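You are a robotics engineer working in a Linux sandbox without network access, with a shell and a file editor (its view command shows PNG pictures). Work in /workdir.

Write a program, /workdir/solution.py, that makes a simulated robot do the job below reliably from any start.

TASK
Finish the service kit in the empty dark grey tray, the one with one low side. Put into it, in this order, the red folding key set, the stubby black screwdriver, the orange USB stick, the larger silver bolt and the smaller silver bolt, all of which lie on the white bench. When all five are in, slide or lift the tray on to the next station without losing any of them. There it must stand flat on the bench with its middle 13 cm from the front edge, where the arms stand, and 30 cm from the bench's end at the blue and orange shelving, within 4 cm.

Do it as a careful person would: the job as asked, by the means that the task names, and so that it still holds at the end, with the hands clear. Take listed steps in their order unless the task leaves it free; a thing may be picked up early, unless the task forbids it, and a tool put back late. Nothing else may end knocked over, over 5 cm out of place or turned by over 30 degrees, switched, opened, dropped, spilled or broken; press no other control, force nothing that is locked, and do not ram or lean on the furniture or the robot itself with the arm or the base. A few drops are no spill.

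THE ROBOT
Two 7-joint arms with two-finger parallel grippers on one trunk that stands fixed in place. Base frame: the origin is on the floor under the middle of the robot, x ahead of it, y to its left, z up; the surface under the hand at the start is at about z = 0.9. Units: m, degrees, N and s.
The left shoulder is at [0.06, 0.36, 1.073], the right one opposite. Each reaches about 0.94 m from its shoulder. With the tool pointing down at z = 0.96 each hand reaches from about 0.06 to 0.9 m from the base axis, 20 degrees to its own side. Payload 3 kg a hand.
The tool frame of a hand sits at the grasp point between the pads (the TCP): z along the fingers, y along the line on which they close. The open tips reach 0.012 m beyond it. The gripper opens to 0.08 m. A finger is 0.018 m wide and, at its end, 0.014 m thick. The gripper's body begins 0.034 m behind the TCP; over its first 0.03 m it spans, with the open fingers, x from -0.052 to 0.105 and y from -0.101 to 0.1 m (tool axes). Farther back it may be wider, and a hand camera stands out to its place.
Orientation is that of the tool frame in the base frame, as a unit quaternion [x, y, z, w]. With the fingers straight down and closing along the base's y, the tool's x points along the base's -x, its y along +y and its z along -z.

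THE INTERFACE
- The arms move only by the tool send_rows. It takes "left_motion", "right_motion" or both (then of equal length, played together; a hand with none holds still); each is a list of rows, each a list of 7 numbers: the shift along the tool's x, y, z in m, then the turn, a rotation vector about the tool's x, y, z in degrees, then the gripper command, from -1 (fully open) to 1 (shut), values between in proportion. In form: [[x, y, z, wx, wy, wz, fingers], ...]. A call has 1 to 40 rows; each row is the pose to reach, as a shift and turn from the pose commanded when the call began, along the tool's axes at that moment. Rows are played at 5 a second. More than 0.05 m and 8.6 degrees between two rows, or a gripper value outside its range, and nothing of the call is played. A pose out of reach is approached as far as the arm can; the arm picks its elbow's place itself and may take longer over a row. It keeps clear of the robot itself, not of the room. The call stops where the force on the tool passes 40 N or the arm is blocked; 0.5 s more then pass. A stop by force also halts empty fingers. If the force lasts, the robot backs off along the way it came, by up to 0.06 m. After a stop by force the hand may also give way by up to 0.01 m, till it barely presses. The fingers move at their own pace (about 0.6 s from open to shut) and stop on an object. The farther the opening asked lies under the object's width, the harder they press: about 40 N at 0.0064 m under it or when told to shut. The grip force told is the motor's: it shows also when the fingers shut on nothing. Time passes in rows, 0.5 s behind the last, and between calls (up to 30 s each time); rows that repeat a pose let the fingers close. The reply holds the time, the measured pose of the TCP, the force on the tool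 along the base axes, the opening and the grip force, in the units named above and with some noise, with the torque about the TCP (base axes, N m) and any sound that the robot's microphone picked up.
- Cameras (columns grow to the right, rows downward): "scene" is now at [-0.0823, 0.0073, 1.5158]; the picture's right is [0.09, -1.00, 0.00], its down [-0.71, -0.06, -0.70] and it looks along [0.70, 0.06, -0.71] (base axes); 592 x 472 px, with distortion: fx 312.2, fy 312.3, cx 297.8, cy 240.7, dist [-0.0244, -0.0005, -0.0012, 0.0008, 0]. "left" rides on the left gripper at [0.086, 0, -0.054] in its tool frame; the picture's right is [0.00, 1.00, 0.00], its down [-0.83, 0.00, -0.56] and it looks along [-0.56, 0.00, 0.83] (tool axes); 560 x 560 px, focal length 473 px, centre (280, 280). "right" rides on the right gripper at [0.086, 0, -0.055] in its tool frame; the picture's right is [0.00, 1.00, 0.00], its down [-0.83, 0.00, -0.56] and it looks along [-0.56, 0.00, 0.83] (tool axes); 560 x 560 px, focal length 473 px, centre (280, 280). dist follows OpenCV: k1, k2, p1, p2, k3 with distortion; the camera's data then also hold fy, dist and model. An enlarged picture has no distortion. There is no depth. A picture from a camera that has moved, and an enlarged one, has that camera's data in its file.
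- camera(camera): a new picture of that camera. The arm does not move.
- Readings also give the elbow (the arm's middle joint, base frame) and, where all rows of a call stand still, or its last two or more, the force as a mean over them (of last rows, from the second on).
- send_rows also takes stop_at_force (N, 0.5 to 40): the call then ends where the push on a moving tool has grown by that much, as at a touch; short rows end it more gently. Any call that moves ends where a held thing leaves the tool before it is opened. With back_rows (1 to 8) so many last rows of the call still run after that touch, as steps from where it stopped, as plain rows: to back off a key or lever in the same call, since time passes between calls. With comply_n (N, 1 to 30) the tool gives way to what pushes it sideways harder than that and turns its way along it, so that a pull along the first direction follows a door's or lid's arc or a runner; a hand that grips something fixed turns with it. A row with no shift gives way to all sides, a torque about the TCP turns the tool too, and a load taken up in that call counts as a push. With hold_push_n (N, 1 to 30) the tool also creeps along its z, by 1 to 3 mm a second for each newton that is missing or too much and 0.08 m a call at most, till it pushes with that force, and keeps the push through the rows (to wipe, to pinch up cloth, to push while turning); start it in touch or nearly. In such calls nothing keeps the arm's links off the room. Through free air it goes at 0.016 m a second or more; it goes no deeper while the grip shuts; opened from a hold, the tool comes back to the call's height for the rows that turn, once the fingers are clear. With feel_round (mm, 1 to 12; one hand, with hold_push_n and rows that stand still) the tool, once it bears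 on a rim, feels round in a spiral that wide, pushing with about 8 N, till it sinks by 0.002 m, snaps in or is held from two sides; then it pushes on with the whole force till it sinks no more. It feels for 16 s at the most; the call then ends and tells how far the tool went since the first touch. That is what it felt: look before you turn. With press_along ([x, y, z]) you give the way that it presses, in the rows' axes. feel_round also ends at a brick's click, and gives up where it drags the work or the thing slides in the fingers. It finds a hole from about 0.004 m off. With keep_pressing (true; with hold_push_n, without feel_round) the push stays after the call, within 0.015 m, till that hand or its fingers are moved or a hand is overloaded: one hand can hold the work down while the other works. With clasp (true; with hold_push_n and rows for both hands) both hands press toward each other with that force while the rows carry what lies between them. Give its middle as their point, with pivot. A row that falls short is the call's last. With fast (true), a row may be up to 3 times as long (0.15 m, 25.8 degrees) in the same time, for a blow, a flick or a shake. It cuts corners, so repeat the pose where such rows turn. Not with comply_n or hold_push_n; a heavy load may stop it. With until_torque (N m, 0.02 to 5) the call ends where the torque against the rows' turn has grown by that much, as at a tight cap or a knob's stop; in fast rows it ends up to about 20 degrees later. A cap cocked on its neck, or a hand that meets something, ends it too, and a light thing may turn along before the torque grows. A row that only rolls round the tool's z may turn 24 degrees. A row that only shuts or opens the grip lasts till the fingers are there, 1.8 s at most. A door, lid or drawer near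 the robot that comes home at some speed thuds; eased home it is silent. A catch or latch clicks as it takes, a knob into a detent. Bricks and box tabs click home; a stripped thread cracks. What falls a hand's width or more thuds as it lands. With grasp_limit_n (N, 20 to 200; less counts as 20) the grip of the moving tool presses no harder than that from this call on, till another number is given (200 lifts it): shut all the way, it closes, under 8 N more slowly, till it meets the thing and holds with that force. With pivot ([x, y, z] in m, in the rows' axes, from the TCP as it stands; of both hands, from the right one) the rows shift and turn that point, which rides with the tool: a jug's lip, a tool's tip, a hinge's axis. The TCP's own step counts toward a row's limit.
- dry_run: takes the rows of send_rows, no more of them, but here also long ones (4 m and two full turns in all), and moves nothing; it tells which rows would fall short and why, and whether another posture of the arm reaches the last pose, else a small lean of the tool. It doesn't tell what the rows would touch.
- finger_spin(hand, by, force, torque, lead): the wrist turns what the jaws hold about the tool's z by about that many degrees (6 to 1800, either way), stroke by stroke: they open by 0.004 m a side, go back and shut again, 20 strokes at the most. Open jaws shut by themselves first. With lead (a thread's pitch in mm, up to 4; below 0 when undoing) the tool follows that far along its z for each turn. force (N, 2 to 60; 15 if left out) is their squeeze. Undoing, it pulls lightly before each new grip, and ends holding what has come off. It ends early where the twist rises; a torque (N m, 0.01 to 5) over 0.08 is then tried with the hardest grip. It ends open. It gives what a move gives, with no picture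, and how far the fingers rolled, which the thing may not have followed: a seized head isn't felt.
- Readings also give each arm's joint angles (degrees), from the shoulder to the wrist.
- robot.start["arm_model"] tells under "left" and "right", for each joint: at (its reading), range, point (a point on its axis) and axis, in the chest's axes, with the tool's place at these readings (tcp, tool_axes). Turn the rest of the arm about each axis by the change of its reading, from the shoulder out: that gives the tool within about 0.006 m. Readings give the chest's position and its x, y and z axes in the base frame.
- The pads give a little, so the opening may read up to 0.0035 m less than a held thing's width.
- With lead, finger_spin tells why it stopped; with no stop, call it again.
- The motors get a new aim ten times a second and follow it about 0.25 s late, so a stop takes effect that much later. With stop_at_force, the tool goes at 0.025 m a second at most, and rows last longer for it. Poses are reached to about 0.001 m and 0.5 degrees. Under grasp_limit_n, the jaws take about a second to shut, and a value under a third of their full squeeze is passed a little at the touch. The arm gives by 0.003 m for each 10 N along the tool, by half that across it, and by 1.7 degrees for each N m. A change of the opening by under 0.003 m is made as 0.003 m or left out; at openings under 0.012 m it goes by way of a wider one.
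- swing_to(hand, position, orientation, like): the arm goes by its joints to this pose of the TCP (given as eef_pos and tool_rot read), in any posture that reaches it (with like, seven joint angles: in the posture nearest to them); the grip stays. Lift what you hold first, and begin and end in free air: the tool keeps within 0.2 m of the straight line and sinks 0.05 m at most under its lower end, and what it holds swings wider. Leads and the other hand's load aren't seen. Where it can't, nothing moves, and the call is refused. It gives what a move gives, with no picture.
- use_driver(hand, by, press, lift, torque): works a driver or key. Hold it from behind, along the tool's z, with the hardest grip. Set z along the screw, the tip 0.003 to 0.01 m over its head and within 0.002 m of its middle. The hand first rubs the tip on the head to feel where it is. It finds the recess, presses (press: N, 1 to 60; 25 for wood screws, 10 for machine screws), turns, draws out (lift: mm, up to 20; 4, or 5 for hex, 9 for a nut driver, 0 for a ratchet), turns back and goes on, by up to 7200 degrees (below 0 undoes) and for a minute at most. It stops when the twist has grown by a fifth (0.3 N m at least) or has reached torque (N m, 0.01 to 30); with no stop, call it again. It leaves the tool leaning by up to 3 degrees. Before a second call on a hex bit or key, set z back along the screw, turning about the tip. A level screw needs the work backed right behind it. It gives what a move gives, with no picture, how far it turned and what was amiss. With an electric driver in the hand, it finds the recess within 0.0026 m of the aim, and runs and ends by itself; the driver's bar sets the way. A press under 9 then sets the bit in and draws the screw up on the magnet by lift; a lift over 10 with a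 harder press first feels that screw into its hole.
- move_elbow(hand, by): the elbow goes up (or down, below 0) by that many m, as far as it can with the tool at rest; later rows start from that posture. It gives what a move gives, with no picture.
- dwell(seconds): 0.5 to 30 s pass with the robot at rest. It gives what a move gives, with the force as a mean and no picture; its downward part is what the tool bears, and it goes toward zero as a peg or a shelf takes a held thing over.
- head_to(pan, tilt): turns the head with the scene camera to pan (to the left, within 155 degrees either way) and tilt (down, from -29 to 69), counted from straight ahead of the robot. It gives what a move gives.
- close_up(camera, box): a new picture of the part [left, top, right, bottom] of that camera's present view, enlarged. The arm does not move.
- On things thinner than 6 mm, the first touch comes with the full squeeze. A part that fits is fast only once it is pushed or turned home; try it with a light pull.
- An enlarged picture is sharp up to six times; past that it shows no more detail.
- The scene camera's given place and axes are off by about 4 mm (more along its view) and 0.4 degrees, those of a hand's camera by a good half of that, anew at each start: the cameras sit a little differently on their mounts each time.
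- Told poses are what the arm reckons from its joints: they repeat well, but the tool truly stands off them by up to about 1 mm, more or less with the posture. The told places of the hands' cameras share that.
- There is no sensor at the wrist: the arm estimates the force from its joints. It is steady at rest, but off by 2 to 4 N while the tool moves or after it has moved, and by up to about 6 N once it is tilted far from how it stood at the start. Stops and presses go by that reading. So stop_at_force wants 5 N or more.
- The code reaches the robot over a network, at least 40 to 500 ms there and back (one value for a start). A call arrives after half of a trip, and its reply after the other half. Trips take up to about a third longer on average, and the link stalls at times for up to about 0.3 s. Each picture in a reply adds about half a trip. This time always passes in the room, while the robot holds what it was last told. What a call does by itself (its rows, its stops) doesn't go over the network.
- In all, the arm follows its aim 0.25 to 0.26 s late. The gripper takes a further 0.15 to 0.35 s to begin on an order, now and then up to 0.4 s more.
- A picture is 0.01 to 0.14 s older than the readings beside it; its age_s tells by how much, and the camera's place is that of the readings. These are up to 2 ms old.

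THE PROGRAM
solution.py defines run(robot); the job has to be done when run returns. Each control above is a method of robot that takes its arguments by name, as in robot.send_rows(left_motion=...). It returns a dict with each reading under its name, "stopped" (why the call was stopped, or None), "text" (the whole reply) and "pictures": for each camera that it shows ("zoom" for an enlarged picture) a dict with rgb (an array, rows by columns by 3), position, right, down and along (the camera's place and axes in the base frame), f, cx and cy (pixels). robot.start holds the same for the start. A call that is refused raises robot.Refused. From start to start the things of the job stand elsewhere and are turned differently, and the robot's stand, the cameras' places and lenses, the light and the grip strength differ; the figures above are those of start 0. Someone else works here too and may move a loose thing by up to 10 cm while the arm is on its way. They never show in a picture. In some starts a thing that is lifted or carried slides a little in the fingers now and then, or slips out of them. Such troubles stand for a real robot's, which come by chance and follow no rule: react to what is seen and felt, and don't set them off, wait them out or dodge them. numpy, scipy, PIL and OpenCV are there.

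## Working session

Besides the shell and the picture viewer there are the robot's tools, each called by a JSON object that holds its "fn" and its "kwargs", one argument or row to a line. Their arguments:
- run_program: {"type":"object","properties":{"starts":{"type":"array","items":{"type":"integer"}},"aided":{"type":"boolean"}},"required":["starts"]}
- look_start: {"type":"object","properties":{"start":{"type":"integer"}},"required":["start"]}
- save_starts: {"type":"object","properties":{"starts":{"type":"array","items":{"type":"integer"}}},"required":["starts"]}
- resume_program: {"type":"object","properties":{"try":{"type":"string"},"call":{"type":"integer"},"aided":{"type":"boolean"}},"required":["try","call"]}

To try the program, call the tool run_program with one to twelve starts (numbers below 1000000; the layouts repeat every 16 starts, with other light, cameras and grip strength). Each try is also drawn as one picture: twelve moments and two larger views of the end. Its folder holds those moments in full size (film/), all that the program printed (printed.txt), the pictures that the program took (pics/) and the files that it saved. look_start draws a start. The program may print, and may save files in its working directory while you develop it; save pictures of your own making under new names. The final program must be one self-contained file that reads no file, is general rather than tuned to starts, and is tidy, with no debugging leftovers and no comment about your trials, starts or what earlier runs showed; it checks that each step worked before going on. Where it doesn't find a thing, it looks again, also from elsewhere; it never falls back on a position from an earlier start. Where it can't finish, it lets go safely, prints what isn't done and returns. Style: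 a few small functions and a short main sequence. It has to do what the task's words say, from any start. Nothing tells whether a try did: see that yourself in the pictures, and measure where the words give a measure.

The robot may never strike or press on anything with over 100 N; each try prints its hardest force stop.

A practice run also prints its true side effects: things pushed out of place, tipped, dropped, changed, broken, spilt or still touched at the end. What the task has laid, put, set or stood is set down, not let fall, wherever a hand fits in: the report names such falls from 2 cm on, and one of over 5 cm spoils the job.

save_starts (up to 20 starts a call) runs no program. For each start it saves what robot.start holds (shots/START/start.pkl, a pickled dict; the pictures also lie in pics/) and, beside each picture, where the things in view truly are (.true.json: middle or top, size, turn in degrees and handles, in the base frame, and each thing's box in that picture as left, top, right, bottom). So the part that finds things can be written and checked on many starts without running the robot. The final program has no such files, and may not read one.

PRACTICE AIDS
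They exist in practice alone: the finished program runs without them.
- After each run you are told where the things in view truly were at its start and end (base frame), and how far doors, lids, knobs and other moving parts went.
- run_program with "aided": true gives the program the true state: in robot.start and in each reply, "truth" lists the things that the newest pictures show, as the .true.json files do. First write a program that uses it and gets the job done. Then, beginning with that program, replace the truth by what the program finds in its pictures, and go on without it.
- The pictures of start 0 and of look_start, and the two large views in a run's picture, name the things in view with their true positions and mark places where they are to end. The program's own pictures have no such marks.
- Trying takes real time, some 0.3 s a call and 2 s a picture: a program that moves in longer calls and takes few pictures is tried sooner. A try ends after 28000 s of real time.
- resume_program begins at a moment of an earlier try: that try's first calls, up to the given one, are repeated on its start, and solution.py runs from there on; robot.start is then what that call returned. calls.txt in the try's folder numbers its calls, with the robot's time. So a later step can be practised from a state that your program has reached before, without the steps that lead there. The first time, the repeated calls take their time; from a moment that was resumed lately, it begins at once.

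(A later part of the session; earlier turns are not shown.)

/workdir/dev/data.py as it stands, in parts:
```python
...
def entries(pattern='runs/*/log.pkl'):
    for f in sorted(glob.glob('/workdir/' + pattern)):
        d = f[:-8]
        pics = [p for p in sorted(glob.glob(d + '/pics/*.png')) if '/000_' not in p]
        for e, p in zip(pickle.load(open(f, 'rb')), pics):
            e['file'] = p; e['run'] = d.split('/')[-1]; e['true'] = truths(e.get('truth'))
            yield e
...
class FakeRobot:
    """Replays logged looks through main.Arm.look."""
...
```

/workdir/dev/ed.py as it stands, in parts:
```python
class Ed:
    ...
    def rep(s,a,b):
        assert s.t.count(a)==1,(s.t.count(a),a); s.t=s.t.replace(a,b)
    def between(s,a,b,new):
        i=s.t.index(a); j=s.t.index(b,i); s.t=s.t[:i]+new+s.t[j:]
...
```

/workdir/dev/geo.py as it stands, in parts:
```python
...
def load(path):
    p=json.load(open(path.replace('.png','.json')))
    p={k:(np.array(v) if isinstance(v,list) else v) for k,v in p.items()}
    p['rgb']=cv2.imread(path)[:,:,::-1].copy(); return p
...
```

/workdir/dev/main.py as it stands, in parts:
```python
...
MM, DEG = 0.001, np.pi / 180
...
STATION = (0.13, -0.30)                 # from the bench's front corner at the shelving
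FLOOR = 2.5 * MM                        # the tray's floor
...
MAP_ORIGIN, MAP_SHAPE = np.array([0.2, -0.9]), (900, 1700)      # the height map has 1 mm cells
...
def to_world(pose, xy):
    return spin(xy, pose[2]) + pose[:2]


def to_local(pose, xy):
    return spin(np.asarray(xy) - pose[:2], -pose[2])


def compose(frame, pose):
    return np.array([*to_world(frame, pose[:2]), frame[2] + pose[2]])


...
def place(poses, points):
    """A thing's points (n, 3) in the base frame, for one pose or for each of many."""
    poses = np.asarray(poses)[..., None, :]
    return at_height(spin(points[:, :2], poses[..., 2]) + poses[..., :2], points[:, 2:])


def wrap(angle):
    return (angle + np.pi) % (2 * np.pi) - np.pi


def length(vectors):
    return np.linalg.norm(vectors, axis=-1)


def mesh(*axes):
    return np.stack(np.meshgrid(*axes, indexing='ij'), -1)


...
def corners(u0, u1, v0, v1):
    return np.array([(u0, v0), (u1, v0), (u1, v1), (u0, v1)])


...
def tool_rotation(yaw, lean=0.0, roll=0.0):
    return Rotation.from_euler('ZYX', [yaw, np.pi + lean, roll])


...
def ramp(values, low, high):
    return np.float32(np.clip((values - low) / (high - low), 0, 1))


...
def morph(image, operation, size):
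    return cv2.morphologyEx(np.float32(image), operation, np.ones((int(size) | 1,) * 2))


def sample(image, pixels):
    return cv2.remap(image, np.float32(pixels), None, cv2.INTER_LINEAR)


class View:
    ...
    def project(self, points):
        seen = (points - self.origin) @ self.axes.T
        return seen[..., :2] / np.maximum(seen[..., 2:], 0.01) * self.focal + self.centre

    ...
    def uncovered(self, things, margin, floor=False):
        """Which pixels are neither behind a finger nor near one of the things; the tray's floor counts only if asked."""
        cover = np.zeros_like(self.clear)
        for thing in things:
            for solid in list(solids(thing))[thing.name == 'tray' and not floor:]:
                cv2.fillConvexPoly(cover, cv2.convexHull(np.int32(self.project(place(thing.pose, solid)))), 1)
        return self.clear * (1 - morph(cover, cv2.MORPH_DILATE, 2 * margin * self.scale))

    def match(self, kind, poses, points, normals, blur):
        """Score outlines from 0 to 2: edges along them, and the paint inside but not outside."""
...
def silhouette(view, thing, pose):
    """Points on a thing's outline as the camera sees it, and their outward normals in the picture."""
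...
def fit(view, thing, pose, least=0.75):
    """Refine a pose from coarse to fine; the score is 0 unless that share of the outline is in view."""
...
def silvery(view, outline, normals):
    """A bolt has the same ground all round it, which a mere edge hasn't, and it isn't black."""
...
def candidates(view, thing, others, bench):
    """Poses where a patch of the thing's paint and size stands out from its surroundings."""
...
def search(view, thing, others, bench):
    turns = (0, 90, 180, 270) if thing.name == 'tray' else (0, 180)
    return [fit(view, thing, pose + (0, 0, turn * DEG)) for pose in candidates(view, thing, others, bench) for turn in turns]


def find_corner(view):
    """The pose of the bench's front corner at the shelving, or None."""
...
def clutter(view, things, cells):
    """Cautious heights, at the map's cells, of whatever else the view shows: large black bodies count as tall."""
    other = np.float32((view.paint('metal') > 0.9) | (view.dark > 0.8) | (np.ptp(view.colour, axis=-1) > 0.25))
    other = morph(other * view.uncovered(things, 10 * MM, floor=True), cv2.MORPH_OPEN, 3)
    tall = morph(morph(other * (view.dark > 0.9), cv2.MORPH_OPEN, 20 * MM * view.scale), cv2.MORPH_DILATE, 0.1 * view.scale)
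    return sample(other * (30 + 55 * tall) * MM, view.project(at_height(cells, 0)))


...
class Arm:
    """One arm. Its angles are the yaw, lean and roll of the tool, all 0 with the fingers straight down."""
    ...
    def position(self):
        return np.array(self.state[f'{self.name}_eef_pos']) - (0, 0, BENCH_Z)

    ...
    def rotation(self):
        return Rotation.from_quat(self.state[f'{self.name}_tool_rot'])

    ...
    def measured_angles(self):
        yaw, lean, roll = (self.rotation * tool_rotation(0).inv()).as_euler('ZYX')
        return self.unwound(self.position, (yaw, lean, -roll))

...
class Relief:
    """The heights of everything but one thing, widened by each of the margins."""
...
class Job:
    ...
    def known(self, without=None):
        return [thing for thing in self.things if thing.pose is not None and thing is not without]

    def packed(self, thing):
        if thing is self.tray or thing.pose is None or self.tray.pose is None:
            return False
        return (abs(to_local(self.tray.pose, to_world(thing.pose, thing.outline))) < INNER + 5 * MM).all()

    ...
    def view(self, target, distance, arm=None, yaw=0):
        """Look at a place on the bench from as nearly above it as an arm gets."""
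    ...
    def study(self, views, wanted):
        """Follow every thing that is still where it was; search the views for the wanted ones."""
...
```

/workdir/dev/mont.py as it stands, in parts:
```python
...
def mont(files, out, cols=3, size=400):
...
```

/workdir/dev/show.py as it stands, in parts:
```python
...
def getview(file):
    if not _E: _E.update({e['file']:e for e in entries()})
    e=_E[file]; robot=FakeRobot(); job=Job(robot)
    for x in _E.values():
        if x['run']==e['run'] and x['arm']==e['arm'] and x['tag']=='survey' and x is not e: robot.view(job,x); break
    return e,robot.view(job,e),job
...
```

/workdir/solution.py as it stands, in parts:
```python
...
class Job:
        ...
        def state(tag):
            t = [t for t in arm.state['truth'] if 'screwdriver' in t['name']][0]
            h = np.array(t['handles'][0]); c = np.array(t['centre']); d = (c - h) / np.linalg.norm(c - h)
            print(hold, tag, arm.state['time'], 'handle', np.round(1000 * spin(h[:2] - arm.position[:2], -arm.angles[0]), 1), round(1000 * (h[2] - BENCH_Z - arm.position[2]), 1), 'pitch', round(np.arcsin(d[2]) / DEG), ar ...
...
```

```bash
cd /workdir; cat dev/ed.py; echo ------; cat dev/data.py; echo ------; cat dev/vtest.py; echo ------; cat dev/vrep.py; echo -----; cat dev/show.py; echo -----; cat dev/mont.py; echo -----; cat dev/aid.py; ls runs
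```

```text
class Ed:
    def __init__(s,f='/workdir/dev/main.py'): s.f=f; s.t=open(f).read()
    def rep(s,a,b):
        assert s.t.count(a)==1,(s.t.count(a),a); s.t=s.t.replace(a,b)
    def between(s,a,b,new):
        i=s.t.index(a); j=s.t.index(b,i); s.t=s.t[:i]+new+s.t[j:]
    def __enter__(s): return s
    def __exit__(s,e,*a):
        if e is None: open(s.f,'w').write(s.t)
------
import glob, pickle, numpy as np, cv2
NAMES = {'catch tray': 'tray', 'folding key set': 'key set', 'stubby screwdriver': 'screwdriver', 'usb stick': 'USB stick',
         'large bolt': 'larger bolt', 'small bolt': 'smaller bolt'}
SHIFT = {'screwdriver': -0.0194, 'USB stick': -0.0065}
def truths(truth):
    out = {}
    for t in truth or []:
        if t['name'] in NAMES:
            n = NAMES[t['name']]; yaw = np.radians(t['yaw'] + 90 * (n == 'USB stick')); s = SHIFT.get(n, 0)
            out[n] = (np.array([t['centre'][0] + s * np.cos(yaw), t['centre'][1] + s * np.sin(yaw), yaw]), t['foot_top_z'][0] - 0.9, t['tilt'])
        if t['name'] == 'bench front strip':
            out['bench'] = (np.array([t['top'][0] - 0.135, t['top'][1] + 0.85, 0]), 0, 0)
    return out
def entries(pattern='runs/*/log.pkl'):
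    for f in sorted(glob.glob('/workdir/' + pattern)):
        d = f[:-8]
        pics = [p for p in sorted(glob.glob(d + '/pics/*.png')) if '/000_' not in p]
        for e, p in zip(pickle.load(open(f, 'rb')), pics):
            e['file'] = p; e['run'] = d.split('/')[-1]; e['true'] = truths(e.get('truth'))
            yield e
def picture(e):
    return dict(e['pic'], rgb=cv2.imread(e['file'])[:, :, ::-1].copy())
class FakeRobot:
    """Replays logged looks through main.Arm.look."""
    def __init__(self):
        self.start = pickle.load(open('/workdir/shots/0/start.pkl', 'rb'))
    def camera(self, camera):
        return {'pictures': {camera: picture(self.e)}}
    def view(self, job, e):
        self.e = e; arm = job.left if e['arm'] == 'left' else job.right
        arm.state = {f"{e['arm']}_eef_pos": e['pos'] + (0, 0, .9), f"{e['arm']}_tool_rot": e['rot'], f"{e['arm']}_grip_width": e['width']}
        return arm.look()
------
"""Search every logged view for every thing (others at their true poses); keep all sightings."""
import sys, time, pickle; sys.path.insert(0,'/workdir/dev')
from data import *
from main import *
from multiprocessing import Pool
cv2.setNumThreads(1)
def one(es):
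    robot=FakeRobot(); job=Job(robot); out=[]
    job.bench=next(e['true']['bench'][0] for e in es if 'bench' in e['true'])
    for e in es:
        if e['tag'].startswith(('carry','lifted')): continue
        view=robot.view(job,e)
        for t in job.things:
            if t.name in e['true']: t.pose=e['true'][t.name][0]; t.base=0
        for t in job.kit: t.base=FLOOR*job.packed(t)
        if e['pos'][1]>.45 and e['tag']=='survey':
            c=find_corner(view)
        for t in job.things:
            true=e['true'].get(t.name)
            vis=sample(view.clear,view.project(place([true[0]],np.vstack(list(solids(t)))))).mean() if true else 0
            t0=time.time(); f=search(view,t,[] if t is job.tray else job.known(t),job.bench); dt=time.time()-t0
            tr=fit(view,t,true[0]+(.002,-.002,.05)) if true else None
            out.append(dict(file=e['file'],tag=e['tag'],name=t.name,true=true,vis=vis,intray=job.packed(t),found=f,track=tr,dt=dt,all=e['true']))
    return out
if __name__=='__main__':
    by={}
    for e in entries(*sys.argv[1:]): by.setdefault(e['run'],[]).append(e)
    with Pool(2) as p: res=sum(p.map(one,list(by.values()),chunksize=1),[])
    pickle.dump(res,open('/tmp/vres.pkl','wb'))
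------
import sys,pickle,numpy as np; sys.path.insert(0,'/workdir/dev')
from main import *
np.set_printoptions(suppress=True,precision=2,linewidth=200)
res=pickle.load(open('/tmp/vres.pkl','rb')); q=lambda a,p=(0,5,25,50,100): np.percentile(a,p) if len(a) else '-'
N=int(sys.argv[1]) if len(sys.argv)>1 else 3
short=lambda r:r['file'][14:].replace('/pics','').replace('.png','')
for name in ['tray','key set','screwdriver','USB stick','larger bolt','smaller bolt']:
    rs=[r for r in res if r['name']==name]; print('=====',name,'dt',np.mean([r['dt'] for r in rs]).round(2))
    for intray in (0,1):
        good=[];miss=[];tr=[]
        for r in rs:
            if r['vis']<0.99 or r['intray']!=intray: continue
            tr.append(r['track'][0])
            s,p=max(r['found']+[(0,np.zeros(3))],key=lambda f:f[0]); x=(s,length(p[:2]-r['true'][0][:2])*1000,abs(wrap(p[2]-r['true'][0][2]))/DEG)
            if x[1]<7 and x[2]<15: good.append(x)
            else: miss.append((r,x))
        if good:
            g=np.array(good); print(' intray',intray,'n',len(g),'miss',len(miss),'score',q(g[:,0]),'track',q(tr),'err',q(g[:,1],(50,90,100)),'yaw',q(g[:,2],(50,100)))
        for r,x in sorted(miss,key=lambda m:-m[1][0])[:N]: print('   miss',short(r),'z,tilt',np.round(r['true'][1:],3),np.array(x),'track %.2f'%r['track'][0])
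    fp=[]
    for r in rs:
        f=[f for f in r['found'] if not r['true'] or length(f[1][:2]-r['true'][0][:2])>0.02]
        if f:
            s,p=max(f,key=lambda f:f[0]); near=min([(length(v[0][:2]-p[:2]),k) for k,v in r['all'].items()]+[(1,'')])
            fp.append((round(float(s),2),short(r),np.round(p[:2],2),near[1] if near[0]<0.08 else ''))
    for x in sorted(fp,key=lambda x:-x[0])[:N+1]: print('   false',*x)
-----
import sys,pickle; sys.path.insert(0,'/workdir/dev')
from data import *
from main import *
from mont import mont
_E={}
def getview(file):
    if not _E: _E.update({e['file']:e for e in entries()})
    e=_E[file]; robot=FakeRobot(); job=Job(robot)
    for x in _E.values():
        if x['run']==e['run'] and x['arm']==e['arm'] and x['tag']=='survey' and x is not e: robot.view(job,x); break
    return e,robot.view(job,e),job
def crop(img,view,thing,pose,size=200,pad=1.5,text='',dots=True):
    pts,n=silhouette(view,thing,pose); px=view.project(place(pose,pts))
    c=(px.max(0)+px.min(0))/2; r=max(np.ptp(px,axis=0).max()/2*pad,25); s=size/(2*r)
    if img.ndim==2: img=np.uint8(np.clip(img,0,1)*255)[...,None].repeat(3,2)
    M=np.array([[s,0,size/2-s*c[0]],[0,s,size/2-s*c[1]]]); im=cv2.warpAffine(img,M,(size,size),flags=cv2.INTER_CUBIC)
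    for p in px[::2] if dots else (): cv2.circle(im,tuple(np.int32(np.round(M@[*p,1]))),1,(0,255,0),-1)
    cv2.putText(im,text,(2,12),0,.42,(255,0,255),1); return im
-----
#!/usr/bin/env python3
import sys
from PIL import Image, ImageDraw
def mont(files, out, cols=3, size=400):
    rows=(len(files)+cols-1)//cols
    im=Image.new('RGB',(cols*size,rows*size))
    for i,f in enumerate(files):
        t=Image.open(f).convert('RGB') if isinstance(f,str) else Image.fromarray(f)
        s=size/max(t.size); t=t.resize((int(t.size[0]*s),int(t.size[1]*s)),Image.LANCZOS)
        if isinstance(f,str): ImageDraw.Draw(t).text((2,2),'/'.join(f.split('/')[-3::2]),fill=(255,0,255))
        im.paste(t,((i%cols)*size,(i//cols)*size))
    im.save(out)
if __name__=='__main__':
    mont(sys.argv[4:],sys.argv[1],int(sys.argv[2]),int(sys.argv[3]))
-----


# ---- DEV overlay (truth)
import pickle
NAMES = {'catch tray': 'tray', 'folding key set': 'key set', 'stubby screwdriver': 'screwdriver', 'usb stick': 'USB stick',
         'large bolt': 'larger bolt', 'small bolt': 'smaller bolt'}
LOG = []
np.set_printoptions(suppress=True)
def _look(self, arm, tag, held=None):
    reply = arm.robot.camera(camera=arm.name)
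    pic, truth = reply['pictures'][arm.name], reply['truth']
    LOG.append(dict(tag=tag, arm=arm.name, pic={k: v for k, v in pic.items() if k != 'rgb'}, truth=truth, time=arm.state['time'],
                    pos=arm.position, rot=arm.read('tool_rot'), width=arm.read('grip_width')))
    pickle.dump(LOG, open('log.pkl', 'wb'))
    print(tag, arm.state['time'])
    for t in truth:
        if t['name'] == 'bench front strip':
            self.bench = np.array([t['top'][0] - 0.135, t['top'][1] + 0.85, 0])
            self.clutter = [(to_world(self.bench, corners(0.32, 0.5, -1.6, -0.9)), 0.085)]
        for thing in [self.tray, *self.kit]:
            if NAMES.get(t['name']) == thing.name:
                pose = np.array([*t['centre'][:2], (t['yaw'] + 90 * (t['name'] == 'usb stick')) * DEG])
                if thing is held:
                    print('   in hand', np.round(1000 * spin(pose[:2] - arm.position[:2], -arm.angles[0]), 1), 'dz', round(1000 * (t['centre'][2] - BENCH_Z - arm.position[2]), 1),
                          'yaw', round(wrap(pose[2] - arm.angles[0]) / DEG), 'tilt', t['tilt'], t['foot_top_z'])
                    continue
                if thing.pose is not None and np.linalg.norm(pose[:2] - thing.pose[:2]) > 0.0025:
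                    print('   moved', thing.name, np.round(thing.pose * [1, 1, 1 / DEG], 3), '->', np.round(pose * [1, 1, 1 / DEG], 3), 'tilt', t['tilt'], t['foot_top_z'],
                          'in tray', np.round(1000 * to_local(self.tray.pose, pose[:2])), round(wrap(pose[2] - self.tray.pose[2]) / DEG))
                thing.pose = pose
Job.look = _look

_run = run
def run(robot):
    _run(robot)
    print(' ' * 3000)
002_start0
003_start0
004_start0
004_start8
005_start8
006_start101
006_start17
006_start34
006_start52
006_start73
006_start94
007_start52
007_start8
```

```bash
cd /workdir; cat > /tmp/e1.py <<'EOF'
import sys; sys.path.insert(0,'/workdir/dev')
from ed import Ed
with Ed() as e:
    e.rep("return morph(ramp(self.dark, 0.2, 0.45) * ramp(warmth, 0, -0.035), cv2.MORPH_CLOSE, 35 * MM * self.scale)",
          "return ramp(self.dark, 0.2, 0.45) * ramp(warmth, 0, -0.035)")
    e.rep("    return scores.max() * (silvery(view, view.project(place([pose], points)), normals) if thing.paint == 'metal' else 1), pose\n",
          "    return scores.max(), pose\n")
    e.rep("cell, lonely = (1 * MM, 3) if", "cell, lonely = (1 * MM, 2) if")
    e.rep("for _ in range(2 + lonely):", "for _ in range(1 + 2 * lonely):")
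    e.rep("view.uncovered(others, 2 * MM)", "view.uncovered(others, 3 * MM)")
EOF
python3 /tmp/e1.py; time python3 dev/vtest.py; python3 dev/vrep.py 3
```

```text
===== tray dt 0.35
 intray 0 n 44 miss 1 score [1.18 1.3  1.49 1.57 1.85] track [1.28 1.37 1.52 1.58 1.86] err [1.72 2.97 3.75] yaw [0.26 2.29]
   miss 006_start73/103_right z,tilt [0. 0.] [ 1.   13.76 91.1 ] track 1.86
   false 1.13 006_start73/125_left [0.54 0.23] larger bolt
   false 0.97 006_start73/062_right [0.52 0.23] key set
   false 0.86 006_start73/122_left [0.52 0.23] key set
   false 0.85 006_start52/008_left [0.59 0.17] tray
===== key set dt 0.19
 intray 0 n 19 miss 1 score [1.52 1.53 1.58 1.62 1.75] track [1.52 1.52 1.58 1.62 1.75] err [1.51 2.56 3.87] yaw [0.32 1.01]
   miss 006_start52/024_left z,tilt [0. 0.] [  1.48   1.45 179.47] track 1.63
 intray 1 n 51 miss 1 score [0.   1.12 1.3  1.48 1.73] track [1.03 1.13 1.33 1.48 1.76] err [1.85 3.14 4.2 ] yaw [ 0.42 12.  ]
   miss 006_start101/029_right z,tilt [0. 0.] [  1.38   2.36 179.39] track 1.51
   false 1.23 006_start34/003_right [ 0.65 -0.26] key set
   false 1.18 006_start101/014_right [ 0.47 -0.36] key set
   false 1.16 006_start94/014_left [0.7  0.07] key set
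   false 1.15 006_start17/014_right [ 0.7 -0.1] key set
===== screwdriver dt 0.19
 intray 0 n 35 miss 0 score [1.17 1.23 1.43 1.47 1.61] track [1.23 1.27 1.43 1.47 1.61] err [1.7  3.52 5.78] yaw [1.41 7.25]
 intray 1 n 31 miss 2 score [1.04 1.14 1.29 1.38 1.53] track [1.01 1.03 1.23 1.32 1.54] err [1.87 3.04 3.54] yaw [ 1.5  14.74]
   miss 006_start17/085_left z,tilt [0. 0.] [ 1.07  4.   16.11] track 1.04
   miss 006_start73/135_left z,tilt [0. 0.] [ 0.83  3.68 16.1 ] track 1.18
   false 1.06 007_start8/045_right [ 0.74 -0.5 ] 
   false 0.98 006_start34/057_right [ 0.86 -0.26] 
   false 0.95 007_start52/034_right [ 0.79 -0.47] 
   false 0.88 007_start8/065_right [ 0.74 -0.45] 
===== USB stick dt 0.1
 intray 0 n 23 miss 0 score [1.09 1.1  1.29 1.38 1.57] track [1.09 1.11 1.29 1.38 1.58] err [1.34 2.25 3.61] yaw [0.33 1.55]
 intray 1 n 10 miss 20 score [1.17 1.22 1.29 1.4  1.49] track [0.1  0.21 1.16 1.28 1.49] err [2.37 6.45 6.76] yaw [0.38 6.1 ]
   miss 005_start8/093_right z,tilt [ 0.02 90.  ] [1.23 8.7  1.25] track 1.25
   miss 006_start94/118_left z,tilt [  0. 107.] [  1.09   3.6  171.94] track 1.07
   miss 005_start8/116_left z,tilt [ 0. 90.] [ 0.99  2.32 66.17] track 0.10
   false 0.88 005_start8/113_left [ 0.71 -0.01] USB stick
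   false 0.47 006_start101/116_left [ 0.58 -0.06] tray
   false 0.46 006_start101/112_right [ 0.58 -0.06] tray
   false 0.0 006_start101/003_right [0.75 0.05] USB stick
===== larger bolt dt 0.4
 intray 0 n 18 miss 2 score [1.   1.07 1.18 1.33 1.54] track [0.99 1.   1.13 1.3  1.54] err [1.57 4.02 6.46] yaw [0.77 2.99]
   miss 006_start73/003_right z,tilt [0. 0.] [  1.09   4.18 172.8 ] track 1.07
   miss 006_start52/041_left z,tilt [0. 0.] [  1.02 187.29  14.79] track 1.00
 intray 1 n 18 miss 6 score [0.79 0.85 0.96 1.06 1.39] track [0.86 0.9  0.96 1.07 1.39] err [2.15 3.5  5.23] yaw [2.42 9.61]
   miss 006_start52/165_left z,tilt [0. 0.] [  1.3  244.69 101.61] track 1.08
   miss 005_start8/126_left z,tilt [0. 0.] [  1.29 233.3   86.96] track 0.90
   miss 006_start94/097_right z,tilt [ 0. 42.] [  1.2  239.28 127.63] track 1.12
   false 1.3 006_start52/165_left [0.78 0.23] 
   false 1.29 005_start8/126_left [0.74 0.23] 
   false 1.24 006_start17/085_left [0.79 0.24] 
   false 1.22 006_start34/092_left [0.9  0.17] 
===== smaller bolt dt 0.38
 intray 0 n 25 miss 10 score [1.07 1.08 1.19 1.26 1.52] track [0.79 0.85 1.08 1.21 1.52] err [1.95 4.14 4.64] yaw [0.77 7.57]
   miss 006_start101/008_left z,tilt [0. 0.] [  1.27 163.05  35.4 ] track 1.01
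   miss 006_start34/008_left z,tilt [0. 0.] [  1.26 214.9   70.49] track 1.24
   miss 006_start17/030_right z,tilt [0. 0.] [  1.23 202.97 135.2 ] track 1.14
 intray 1 n 10 miss 8 score [0.96 1.   1.11 1.19 1.32] track [0.9  0.92 1.06 1.12 1.33] err [2.06 3.43 4.19] yaw [ 3.6  11.15]
   miss 006_start73/135_left z,tilt [ 0. 27.] [  1.36 228.01 172.98] track 0.90
   miss 006_start94/129_left z,tilt [-0. 60.] [  1.36 243.65  57.77] track 1.07
   miss 006_start101/127_left z,tilt [0. 0.] [  1.26 182.29  56.62] track 1.13
   false 1.49 006_start101/059_left [0.74 0.15] 
   false 1.37 005_start8/054_left [0.75 0.2 ] 
   false 1.36 006_start73/135_left [0.74 0.23] 
   false 1.36 006_start94/129_left [0.79 0.23] 
real	2m11.104s
user	4m8.966s
sys	0m3.358s
```

```bash
cd /workdir; cat > /tmp/g.py <<'EOF'
import sys,pickle; sys.path.insert(0,'/workdir/dev')
from show import *
res=pickle.load(open('/tmp/vres.pkl','rb'))
by={}
for r in res: by.setdefault(r['file'],[]).append(r)
rows=[]
for f,rs in by.items():
    if not any(r['found'] for r in rs if r['name'] in('larger bolt','smaller bolt','screwdriver')): continue
    e,view,job=getview(f)
    for t in job.things:
        if t.name in e['true']: t.pose=e['true'][t.name][0]
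    for r in rs:
        t=next(t for t in job.things if t.name==r['name'])
        if t.name not in('larger bolt','smaller bolt','screwdriver'): continue
        t.base=FLOOR*r['intray']
        for s,p in r['found']:
            if s<0.8: continue
            pts,n=silhouette(view,t,p); o=view.project(place([p],pts))
            g=sample(view.dark+9,o+n*4*MM*view.scale)[0]-9
            g2=sample(view.dark+9,o+n*10*MM*view.scale)[0]-9
            near=min([(length(v[0][:2]-p[:2]),k) for k,v in r['all'].items()]+[(1,'')])
            kind='true' if r['true'] and length(p[:2]-r['true'][0][:2])<0.007 else 'otherbolt' if 'bolt' in near[1] and near[0]<.015 else 'near' if r['true'] and length(p[:2]-r['true'][0][:2])<0.02 else 'false'
            rows.append(dict(file=f,name=t.name,kind=kind,intray=r['intray'],s=s,sil=silvery(view,o,n),g=g,g2=g2,near=near,p=p,tag=r['tag']))
pickle.dump(rows,open('/tmp/rows.pkl','wb'))
EOF
time python3 /tmp/g.py; cat > /tmp/g2.py <<'EOF'
import pickle,numpy as np
np.set_printoptions(suppress=True,precision=2,linewidth=200)
rows=pickle.load(open('/tmp/rows.pkl','rb')); q=lambda a: np.percentile(a,(0,5,25,50,75,95,100)) if len(a) else '-'
for nm in ('bolt','screwdriver'):
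  for kind,it in (('true',0),('true',1),('false',None)):
    rs=[r for r in rows if nm in r['name'] and r['kind']==kind and (it is None or r['intray']==it)]
    if nm=='bolt' and kind=='false': rs=[r for r in rs if r['s']*r['sil']>0.75]
    print(nm,kind,it,len(rs),'s',q([r['s'] for r in rs]),'\n   sil',q([r['sil'] for r in rs]),'\n   g',q([np.median(r['g']) for r in rs]),'g75',q([np.percentile(r['g'],75) for r in rs]))
fs=sorted([r for r in rows if 'bolt' in r['name'] and r['kind']=='false'],key=lambda r:-r['s']*r['sil'])[:24]
for r in fs: print(r['file'][14:],r['name'],round(r['s'],2),round(r['sil'],2),np.median(r['g']).round(2),r['p'][:2],r['near'][1],round(r['near'][0],3))
EOF
python3 /tmp/g2.py
```

```text
bolt true 0 145 s [0.8  0.82 0.95 1.08 1.23 1.44 1.54] 
   sil [0.66 0.82 0.98 1.   1.   1.   1.  ] 
   g [0.01 0.05 0.11 0.17 0.22 0.46 0.63] g75 [0.08 0.13 0.19 0.25 0.34 0.56 0.75]
bolt true 1 68 s [0.82 0.83 0.89 1.   1.1  1.24 1.39] 
   sil [0.15 0.15 0.76 0.9  0.97 1.   1.  ] 
   g [0.89 0.96 1.07 1.19 1.32 1.47 1.62] g75 [0.99 1.14 1.24 1.34 1.49 1.67 1.84]
bolt false None 110 s [0.81 0.82 0.89 1.02 1.11 1.2  1.36] 
   sil [0.6  0.68 0.74 0.91 1.   1.   1.  ] 
   g [0.09 0.11 0.15 0.26 0.46 1.32 1.42] g75 [0.12 0.14 0.3  0.48 0.6  1.4  1.44]
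screwdriver true 0 65 s [0.82 0.87 0.95 1.4  1.48 1.59 1.61] 
   sil [0.28 0.31 0.36 0.42 0.5  0.6  0.64] 
   g [0.05 0.13 0.15 0.22 0.27 0.4  0.57] g75 [0.18 0.19 0.3  0.38 0.48 0.6  0.68]
screwdriver true 1 37 s [0.81 0.84 1.24 1.36 1.42 1.48 1.53] 
   sil [0.35 0.4  0.54 0.73 0.79 0.91 1.  ] 
   g [0.96 0.98 1.1  1.17 1.25 1.36 1.46] g75 [1.1  1.27 1.32 1.47 1.53 1.67 1.7 ]
screwdriver false None 9 s [0.83 0.83 0.86 0.88 0.95 1.03 1.06] 
   sil [0.15 0.16 0.46 0.55 0.65 0.75 0.77] 
   g [0.48 0.49 0.5  0.62 0.66 1.14 1.18] g75 [0.56 0.61 0.71 0.77 1.41 1.8  1.86]
007_start52/pics/066_right.png smaller bolt 1.2 0.94 0.11 [ 0.59 -0.42] screwdriver 0.058
007_start52/pics/066_right.png smaller bolt 1.2 0.94 0.11 [ 0.59 -0.42] screwdriver 0.058
006_start52/pics/126_left.png smaller bolt 1.06 1 0.31 [0.79 0.5 ] screwdriver 0.117
006_start101/pics/006_right.png smaller bolt 1.09 0.94 1.42 [ 0.85 -0.41] screwdriver 0.195
006_start101/pics/006_right.png smaller bolt 1.03 1 1.41 [ 0.86 -0.41] screwdriver 0.196
006_start34/pics/077_left.png smaller bolt 1.03 1 1.28 [0.52 0.16] tray 0.05
006_start52/pics/089_left.png smaller bolt 1.02 1 0.29 [0.79 0.52] screwdriver 0.101
006_start94/pics/003_right.png smaller bolt 1.01 1 0.38 [0.81 0.03] USB stick 0.08
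007_start8/pics/003_right.png smaller bolt 1.05 0.96 1.37 [ 0.85 -0.37] screwdriver 0.213
007_start52/pics/048_right.png smaller bolt 1.01 0.98 0.12 [ 0.59 -0.42] screwdriver 0.057
007_start52/pics/048_right.png smaller bolt 0.98 1 0.11 [ 0.59 -0.42] screwdriver 0.06
007_start8/pics/003_right.png smaller bolt 0.97 1 1.38 [ 0.85 -0.37] screwdriver 0.213
006_start52/pics/126_left.png smaller bolt 0.97 1 0.3 [0.79 0.5 ] screwdriver 0.115
006_start94/pics/040_right.png smaller bolt 1.05 0.92 0.23 [0.81 0.03] USB stick 0.081
005_start8/pics/006_right.png smaller bolt 1.04 0.91 1.31 [ 0.86 -0.35] screwdriver 0.226
006_start52/pics/155_left.png larger bolt 0.97 0.99 0.28 [0.78 0.53] screwdriver 0.09
006_start101/pics/011_left.png smaller bolt 0.95 1 0.15 [0.76 0.47] bench 0.356
006_start73/pics/006_right.png smaller bolt 1.07 0.89 1.22 [ 0.86 -0.36] screwdriver 0.339
007_start52/pics/048_right.png smaller bolt 1.12 0.85 0.11 [ 0.6  -0.42] screwdriver 0.063
007_start52/pics/048_right.png smaller bolt 1.14 0.83 0.13 [ 0.59 -0.42] screwdriver 0.053
006_start52/pics/155_left.png larger bolt 1.02 0.92 0.24 [0.79 0.55] screwdriver 0.095
007_start8/pics/003_right.png larger bolt 1.16 0.81 1.32 [ 0.8  -0.44] screwdriver 0.145
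006_start17/pics/006_right.png larger bolt 0.94 1 0.18 [ 0.71 -0.34] screwdriver 0.052
007_start8/pics/003_right.png smaller bolt 1.36 0.69 1.28 [ 0.81 -0.43] screwdriver 0.148
real	0m17.391s
user	0m16.826s
sys	0m0.735s
```

```bash
cd /workdir; cat > /tmp/e1.py <<'EOF'
import sys; sys.path.insert(0,'/workdir/dev')
from ed import Ed
with Ed() as e:
    e.between("        cover = np.zeros_like(self.clear)\n", "    def match(", '''        mask = self.clear.copy()
        for thing in things:
            for solid in list(solids(thing))[thing.name == 'tray' and not floor:]:
                hull = cv2.convexHull(np.int32(self.project(place(thing.pose, solid))))
                cv2.fillConvexPoly(mask, hull, 0)
                cv2.polylines(mask, [hull], True, 0, int(2 * (margin + thing.bevel * MM) * self.scale))
        return mask

''')
    e.between("def silvery(", "def candidates(", '''def silvery(view, thing, pose):
    """A bolt has the same ground all round it, which a mere edge hasn't, and it isn't black."""
    points, normals = silhouette(view, thing, pose)
    outline = view.project(place([pose], points))
    ground = sample(view.colour - 9, outline + normals * 4 * MM * view.scale)[0] + 9
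    level = np.median(ground, 0)
    even = np.mean((abs((ground - level).mean(1)) < 0.25) & (np.ptp(ground - level, axis=1) < 0.1))
    black = np.mean(sample(view.dark, outline - normals * 2 * MM * view.scale) + level.mean() > 0.9)
    return min(1, 0.15 + even) * min(1, 1.1 - black)


''')
    e.rep("def candidates(view, thing, others, bench):", "def candidates(view, thing, others):")
    e.rep("    best = np.max(scores, 0) * (to_local(bench, places) * (1, -1) > 0).all(-1)\n", "    best = np.max(scores, 0)\n")
    e.between("def search(", "def find_corner(", '''def search(view, thing, others, possible):
    """Scores and poses of whatever looks like the thing at a possible place."""
    turns = (0, 90, 180, 270) if thing.name == 'tray' else (0, 180)
    for rough, turn in product(filter(possible, candidates(view, thing, others)), turns):
        score, pose = fit(view, thing, rough + (0, 0, turn * DEG))
        yield score * (silvery(view, thing, pose) if score and thing.paint == 'metal' else 1), pose


''')
    e.rep("self.known(thing), self.bench)", "self.known(thing), self.free)")
    e.rep("    def update(self, thing, pose):", '''    def free(self, pose):
        """Whether a place is on the bench and not taken by something else."""
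        return (to_local(self.bench, pose[:2]) * (1, -1) > 0).all() and self.clutter[cell_of(pose)] < 0.05

    def update(self, thing, pose):''')
    e.rep('''        self.study(views, self.things)
''', '''        self.study(views, self.things)
''')
    e.rep("        self.bench = self.clutter = None\n", "        self.bench, self.clutter = None, np.zeros(MAP_SHAPE, np.float32)\n")
    e.rep('''        cell = np.clip(np.int32(np.round((points[..., :2] - MAP_ORIGIN) / MM)), 0, np.array(MAP_SHAPE) - 1)
        return np.maximum((self.layers[:, cell[..., 0], cell[..., 1]] - points[..., 2]).max(-1), 0)
''','''        rows, columns = cell_of(points)
        return np.maximum((self.layers[:, rows, columns] - points[..., 2]).max(-1), 0)
''')
    e.rep("def solids(thing):", '''def cell_of(points):
    cell = np.clip(np.int32(np.round((points[..., :2] - MAP_ORIGIN) / MM)), 0, np.array(MAP_SHAPE) - 1)
    return cell[..., 0], cell[..., 1]


def solids(thing):''')
    e.rep('''                cells = np.int32(np.round((to_world(thing.pose, corners(*part[:4])) - MAP_ORIGIN) / MM))
                np.maximum(heights, cv2.fillConvexPoly(np.zeros_like(heights), cells[:, ::-1], thing.base + part[5]), out=heights)
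''','''                polygon = np.column_stack(cell_of(to_world(thing.pose, corners(*part[:4])))[::-1])
                np.maximum(heights, cv2.fillConvexPoly(np.zeros_like(heights), polygon, thing.base + part[5]), out=heights)
''')
EOF
python3 /tmp/e1.py
cat > /tmp/c.py <<'EOF'
import sys,pickle,time; sys.path.insert(0,'/workdir/dev')
from show import *
by={}
for e in entries('runs/006*/log.pkl'): by.setdefault(e['run'],[]).append(e)
ims=[]
for run,es in by.items():
    robot=FakeRobot(); job=Job(robot); job.bench=next(e['true']['bench'][0] for e in es if 'bench' in e['true'])
    sv=[e for e in es if e['tag']=='survey'][:5]
    views=[robot.view(job,e) for e in sv]
    t0=time.time(); job.study(views,job.things); t1=time.time()
    cells = mesh(*map(np.arange, MAP_SHAPE)) * MM + MAP_ORIGIN
    job.clutter = np.max([clutter(view, job.known(), cells) for view in views], 0)
    job.clutter *= (to_local(job.bench, cells) * (1, -1) > 0.03).all(-1)
    t2=time.time(); r=Relief(job,None); t3=time.time()
    tr={}; [tr.update(e['true']) for e in sv]
    print(run,len(sv),'%.1f %.1f %.2f'%(t1-t0,t2-t1,t3-t2),[(t.name,None if t.pose is None else round(length(t.pose[:2]-tr[t.name][0][:2])*1000,1)) for t in job.things])
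    im=np.uint8(np.clip(255-r.layers[0]*2800,0,255))[...,None].repeat(3,2); im[job.clutter>0,2]=0
    ims.append(im[:750][::-1,::-1].copy())
mont(ims,'/tmp/m.png',2,800)
im=cv2.imread('/tmp/m.png'); cv2.imwrite('/tmp/m.png',np.vstack([im[i*800:i*800+360] for i in range(3)]))
EOF
python3 /tmp/c.py
```

```text
006_start101 5 11.3 0.8 0.05 [('tray', np.float64(358.4)), ('key set', np.float64(608.2)), ('screwdriver', np.float64(656.2)), ('USB stick', np.float64(303.1)), ('larger bolt', np.float64(429.4)), ('smaller bolt', np.float64(214.2))]
006_start17 5 12.5 0.7 0.04 [('tray', np.float64(1.2)), ('key set', np.float64(475.3)), ('screwdriver', np.float64(687.9)), ('USB stick', np.float64(3.7)), ('larger bolt', np.float64(600.6)), ('smaller bolt', np.float64(49.4))]
006_start34 4 8.4 0.7 0.04 [('tray', np.float64(2.1)), ('key set', np.float64(1.8)), ('screwdriver', np.float64(0.4)), ('USB stick', np.float64(1.7)), ('larger bolt', np.float64(0.8)), ('smaller bolt', np.float64(1.9))]
006_start52 5 10.8 0.7 0.04 [('tray', np.float64(1.3)), ('key set', np.float64(540.4)), ('screwdriver', np.float64(723.4)), ('USB stick', np.float64(4.0)), ('larger bolt', np.float64(456.3)), ('smaller bolt', np.float64(82.6))]
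006_start73 5 10.1 0.6 0.04 [('tray', np.float64(127.2)), ('key set', np.float64(380.6)), ('screwdriver', np.float64(714.8)), ('USB stick', np.float64(0.9)), ('larger bolt', np.float64(1.7)), ('smaller bolt', np.float64(155.1))]
006_start94 5 10.4 0.6 0.03 [('tray', np.float64(0.7)), ('key set', np.float64(243.4)), ('screwdriver', np.float64(421.5)), ('USB stick', np.float64(1.2)), ('larger bolt', np.float64(683.3)), ('smaller bolt', np.float64(297.5))]
```

View /tmp/m.png

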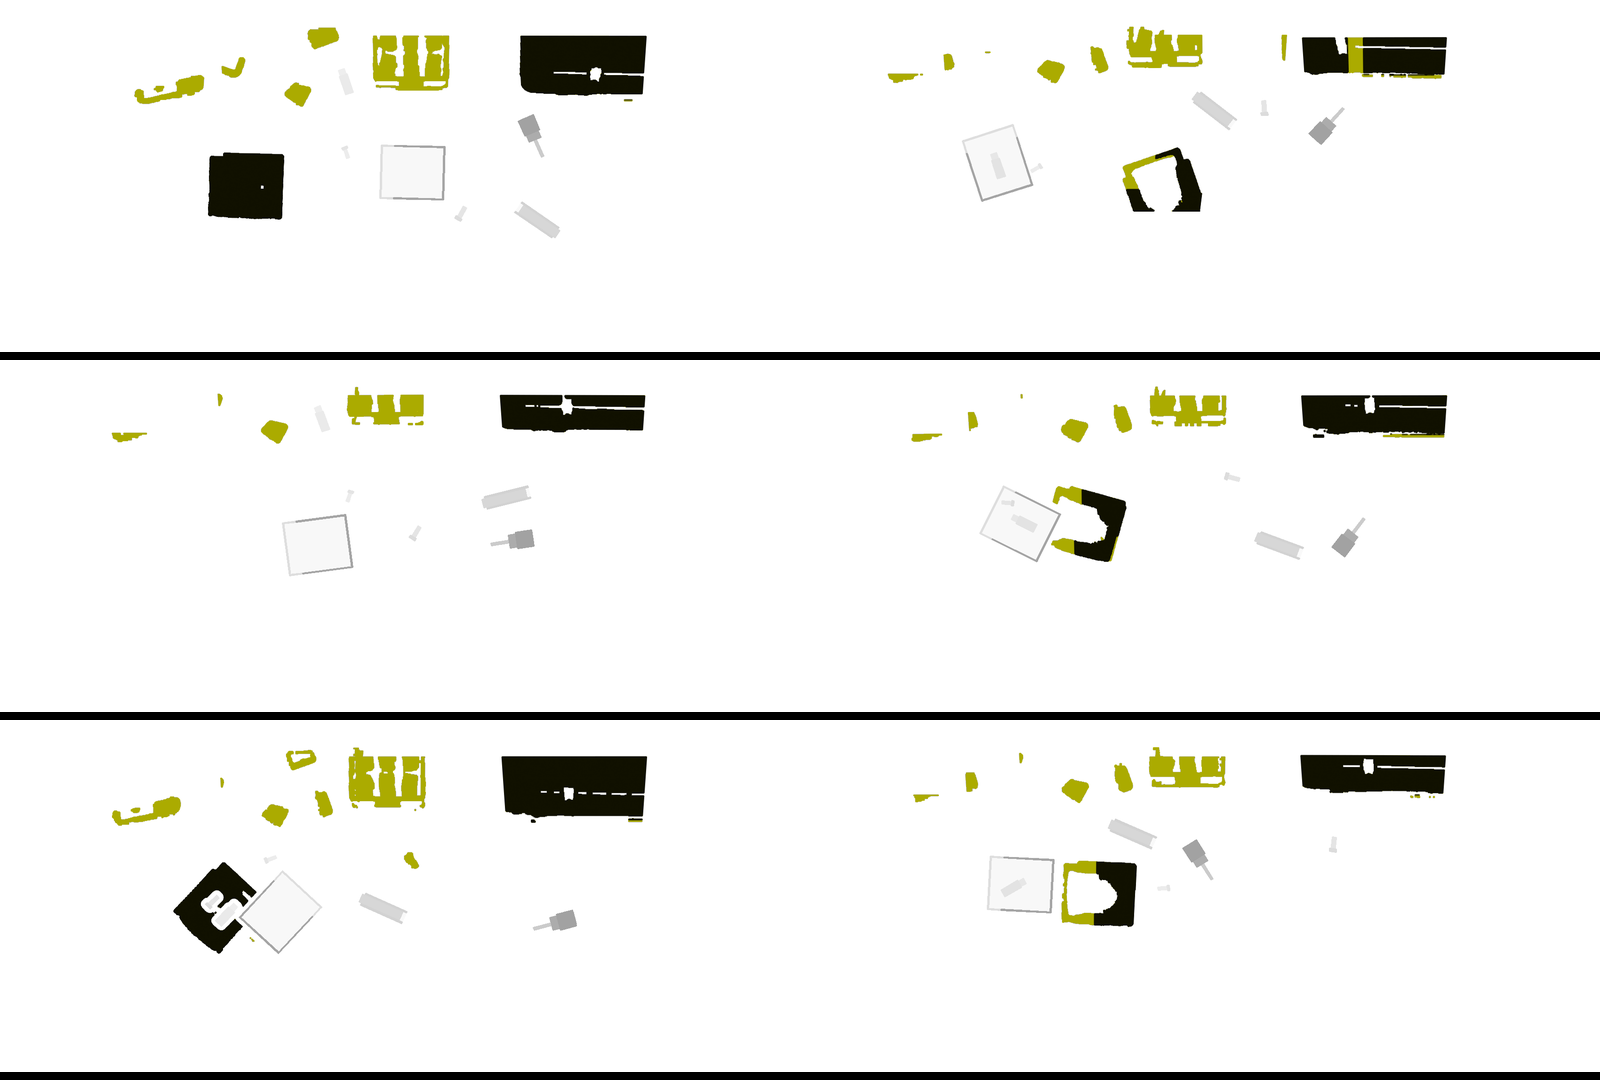

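```bash
cd /workdir; cat > /tmp/e1.py <<'EOF'
import sys; sys.path.insert(0,'/workdir/dev')
from ed import Ed
with Ed() as e:
    e.rep('''        self.study(views, self.things)
''', '''        self.clutter[:] = 0
        self.study(views, self.things)
''')
EOF
python3 /tmp/e1.py
cat > dev/overlay.py <<'EOF'


# ---- DEV overlay (logging only)
import pickle, sys, time
NAMES = {'catch tray': 'tray', 'folding key set': 'key set', 'stubby screwdriver': 'screwdriver', 'usb stick': 'USB stick',
         'large bolt': 'larger bolt', 'small bolt': 'smaller bolt'}
SHIFT = {'screwdriver': -0.0194, 'USB stick': -0.0065}
LOG, TRUE, NOW = [], {}, [0]
np.set_printoptions(suppress=True, linewidth=200)
def _p(pose): return 'None' if pose is None else '(%.0f %.0f %.0f)' % (pose[0] / MM, pose[1] / MM, wrap(pose[2]) / DEG)
def _say(*a): print('%5.0f' % NOW[0], *a)
def _truths(truth):
    for t in truth or []:
        if t['name'] in NAMES:
            n = NAMES[t['name']]; yaw = np.radians(t['yaw'] + 90 * (n == 'USB stick')); s = SHIFT.get(n, 0)
            new = (np.array([t['centre'][0] + s * np.cos(yaw), t['centre'][1] + s * np.sin(yaw), yaw]), t['foot_top_z'][0] - 0.9, t['tilt'])
            TRUE[n] = new
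        if t['name'] == 'bench front strip':
            TRUE['bench'] = (np.array([t['top'][0] - 0.135, t['top'][1] + 0.85, 0]), 0, 0)
class _Robot:
    def __init__(s, robot): s.r, s.start, s.Refused, s.calls = robot, robot.start, robot.Refused, 0
    def send_rows(s, **k):
        reply = s.r.send_rows(**k); s.calls += 1; NOW[0] = reply['time']
        if reply['stopped']:
            name = 'left' if 'left_motion' in k else 'right'
            _say('  STOP', s.calls, sys._getframe(2).f_code.co_name, sys._getframe(3).f_code.co_name, reply['stopped'][:70], np.round((np.array(reply[name + '_eef_pos']) - (0, 0, .9)) / MM), reply[name + '_wrist_force'], reply[name + '_grip_width'])
        for line in reply['text'].split('\n'):
            if any(w in line for w in ('thud', 'sound', 'short', 'reach')) and not line.startswith('stopped'):
                _say('  TEXT', s.calls, line[:160])
        return reply
    def camera(s, camera):
        s.last = s.r.camera(camera=camera); s.calls += 1; _truths(s.last.get('truth')); return s.last
_look = Arm.look
def look(self):
    view = _look(self); reply = self.robot.last
    LOG.append(dict(tag=sys._getframe(2).f_code.co_name.replace('<listcomp>', 'survey'), arm=self.name, pic={k: v for k, v in reply['pictures'][self.name].items() if k != 'rgb'},
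                    truth=reply.get('truth'), time=self.state['time'], pos=self.position, rot=self.state[self.name + '_tool_rot'], width=self.width, call=self.robot.calls))
    pickle.dump(LOG, open('log.pkl', 'wb'))
    return view
Arm.look = look
_move = Arm.move
def move(self, point=None, *a, **k):
    ok = _move(self, point, *a, **k)
    if ok and point is not None and k.get('rest', 1) and (length(self.position - point) > 3 * MM or (self.rotation.inv() * tool_rotation(*self.angles)).magnitude() > 2 * DEG):
        _say('  OFF', self.robot.calls, sys._getframe(1).f_code.co_name, np.round((self.position - point) / MM), np.round((self.measured_angles() - self.angles) / DEG))
    return ok
Arm.move = move
_study = Job.study
def study(self, views, wanted):
    before = {t.name: t.pose for t in self.things}; t0 = time.process_time()
    _study(self, views, wanted); out = []
    for t in self.things:
        true = TRUE.get(t.name)
        err = '' if true is None or t.pose is None else ' e%.0f/%.0f' % (length(t.pose[:2] - true[0][:2]) / MM, wrap(t.pose[2] - true[0][2]) / DEG)
        big = true is not None and t.pose is not None and length(t.pose[:2] - true[0][:2]) > 6 * MM
        moved = t.seen and before[t.name] is not None and length(before[t.name][:2] - t.pose[:2]) > 6 * MM
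        if t in wanted or big or moved:
            out.append(('' if t.seen else 'UNSEEN ') + ('MOVED ' if moved else '') + t.name + ' ' + _p(t.pose) + err + (' WRONG true ' + _p(true[0]) if big else '')
                       + (' z%.0f tilt%.0f' % (true[1] / MM, true[2]) if true is not None and (true[1] > 4 * MM or true[2] > 12) else '') + (' IN' if self.packed(t) else ''))
    _say('look', self.arms[0].robot.calls, '%.1fs' % (time.process_time() - t0), '; '.join(out))
    if len(views) > 1: _say('bench', _p(self.bench), _p(TRUE['bench'][0]) if 'bench' in TRUE else '')
Job.study = study
_plan_grasp = plan_grasp
def plan_grasp(job, thing, aim, tried):
    t0 = time.process_time(); g = _plan_grasp(job, thing, aim, tried)
    if thing.seen: _say('  grasp', thing.name, g.arm.name, g.key[1:], 'cost %.1f depth %.1f' % (g.cost / MM, g.depth / MM), 'yaw %.0f' % (wrap(g.angles[0]) / DEG), '%.1fs' % (time.process_time() - t0))
    return g
_plan_slot = plan_slot
def plan_slot(job, thing, grasp):
    t0 = time.process_time(); s = _plan_slot(job, thing, grasp)
    loc = None if s is None else compose(s, grasp.held)
    _say('  width %.1f z %.1f' % (grasp.arm.width / MM, grasp.arm.position[2] / MM), 'slot', None if s is None else _p([*to_local(job.tray.pose, loc[:2]), loc[2] - job.tray.pose[2]]), '%.1fs' % (time.process_time() - t0))
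    return s
_release = Arm.release
def release(self):
    _say('  release', self.robot.calls, 'z %.1f width %.1f' % (self.position[2] / MM, self.width / MM)); _release(self)
Arm.release = release
_run = run
def run(robot):
    _truths(robot.start.get('truth'))
    try:
        _run(_Robot(robot))
    finally:
        if 'tray' in TRUE and 'bench' in TRUE:
            tray = TRUE['tray'][0]
            print('tray off', np.round((tray[:2] - to_world(TRUE['bench'][0], STATION)) / MM), [(n, _p([*to_local(tray, v[0][:2]), v[0][2] - tray[2]]), round(v[1] / MM), round(v[2])) for n, v in TRUE.items() if n not in ('tray', 'bench')])
        print(' ' * 3000)
EOF
cp solution.py dev/solution_old_aided.py; cat dev/main.py dev/overlay.py > solution.py; python3 -c "import solution"
```

```text
(no output)
```

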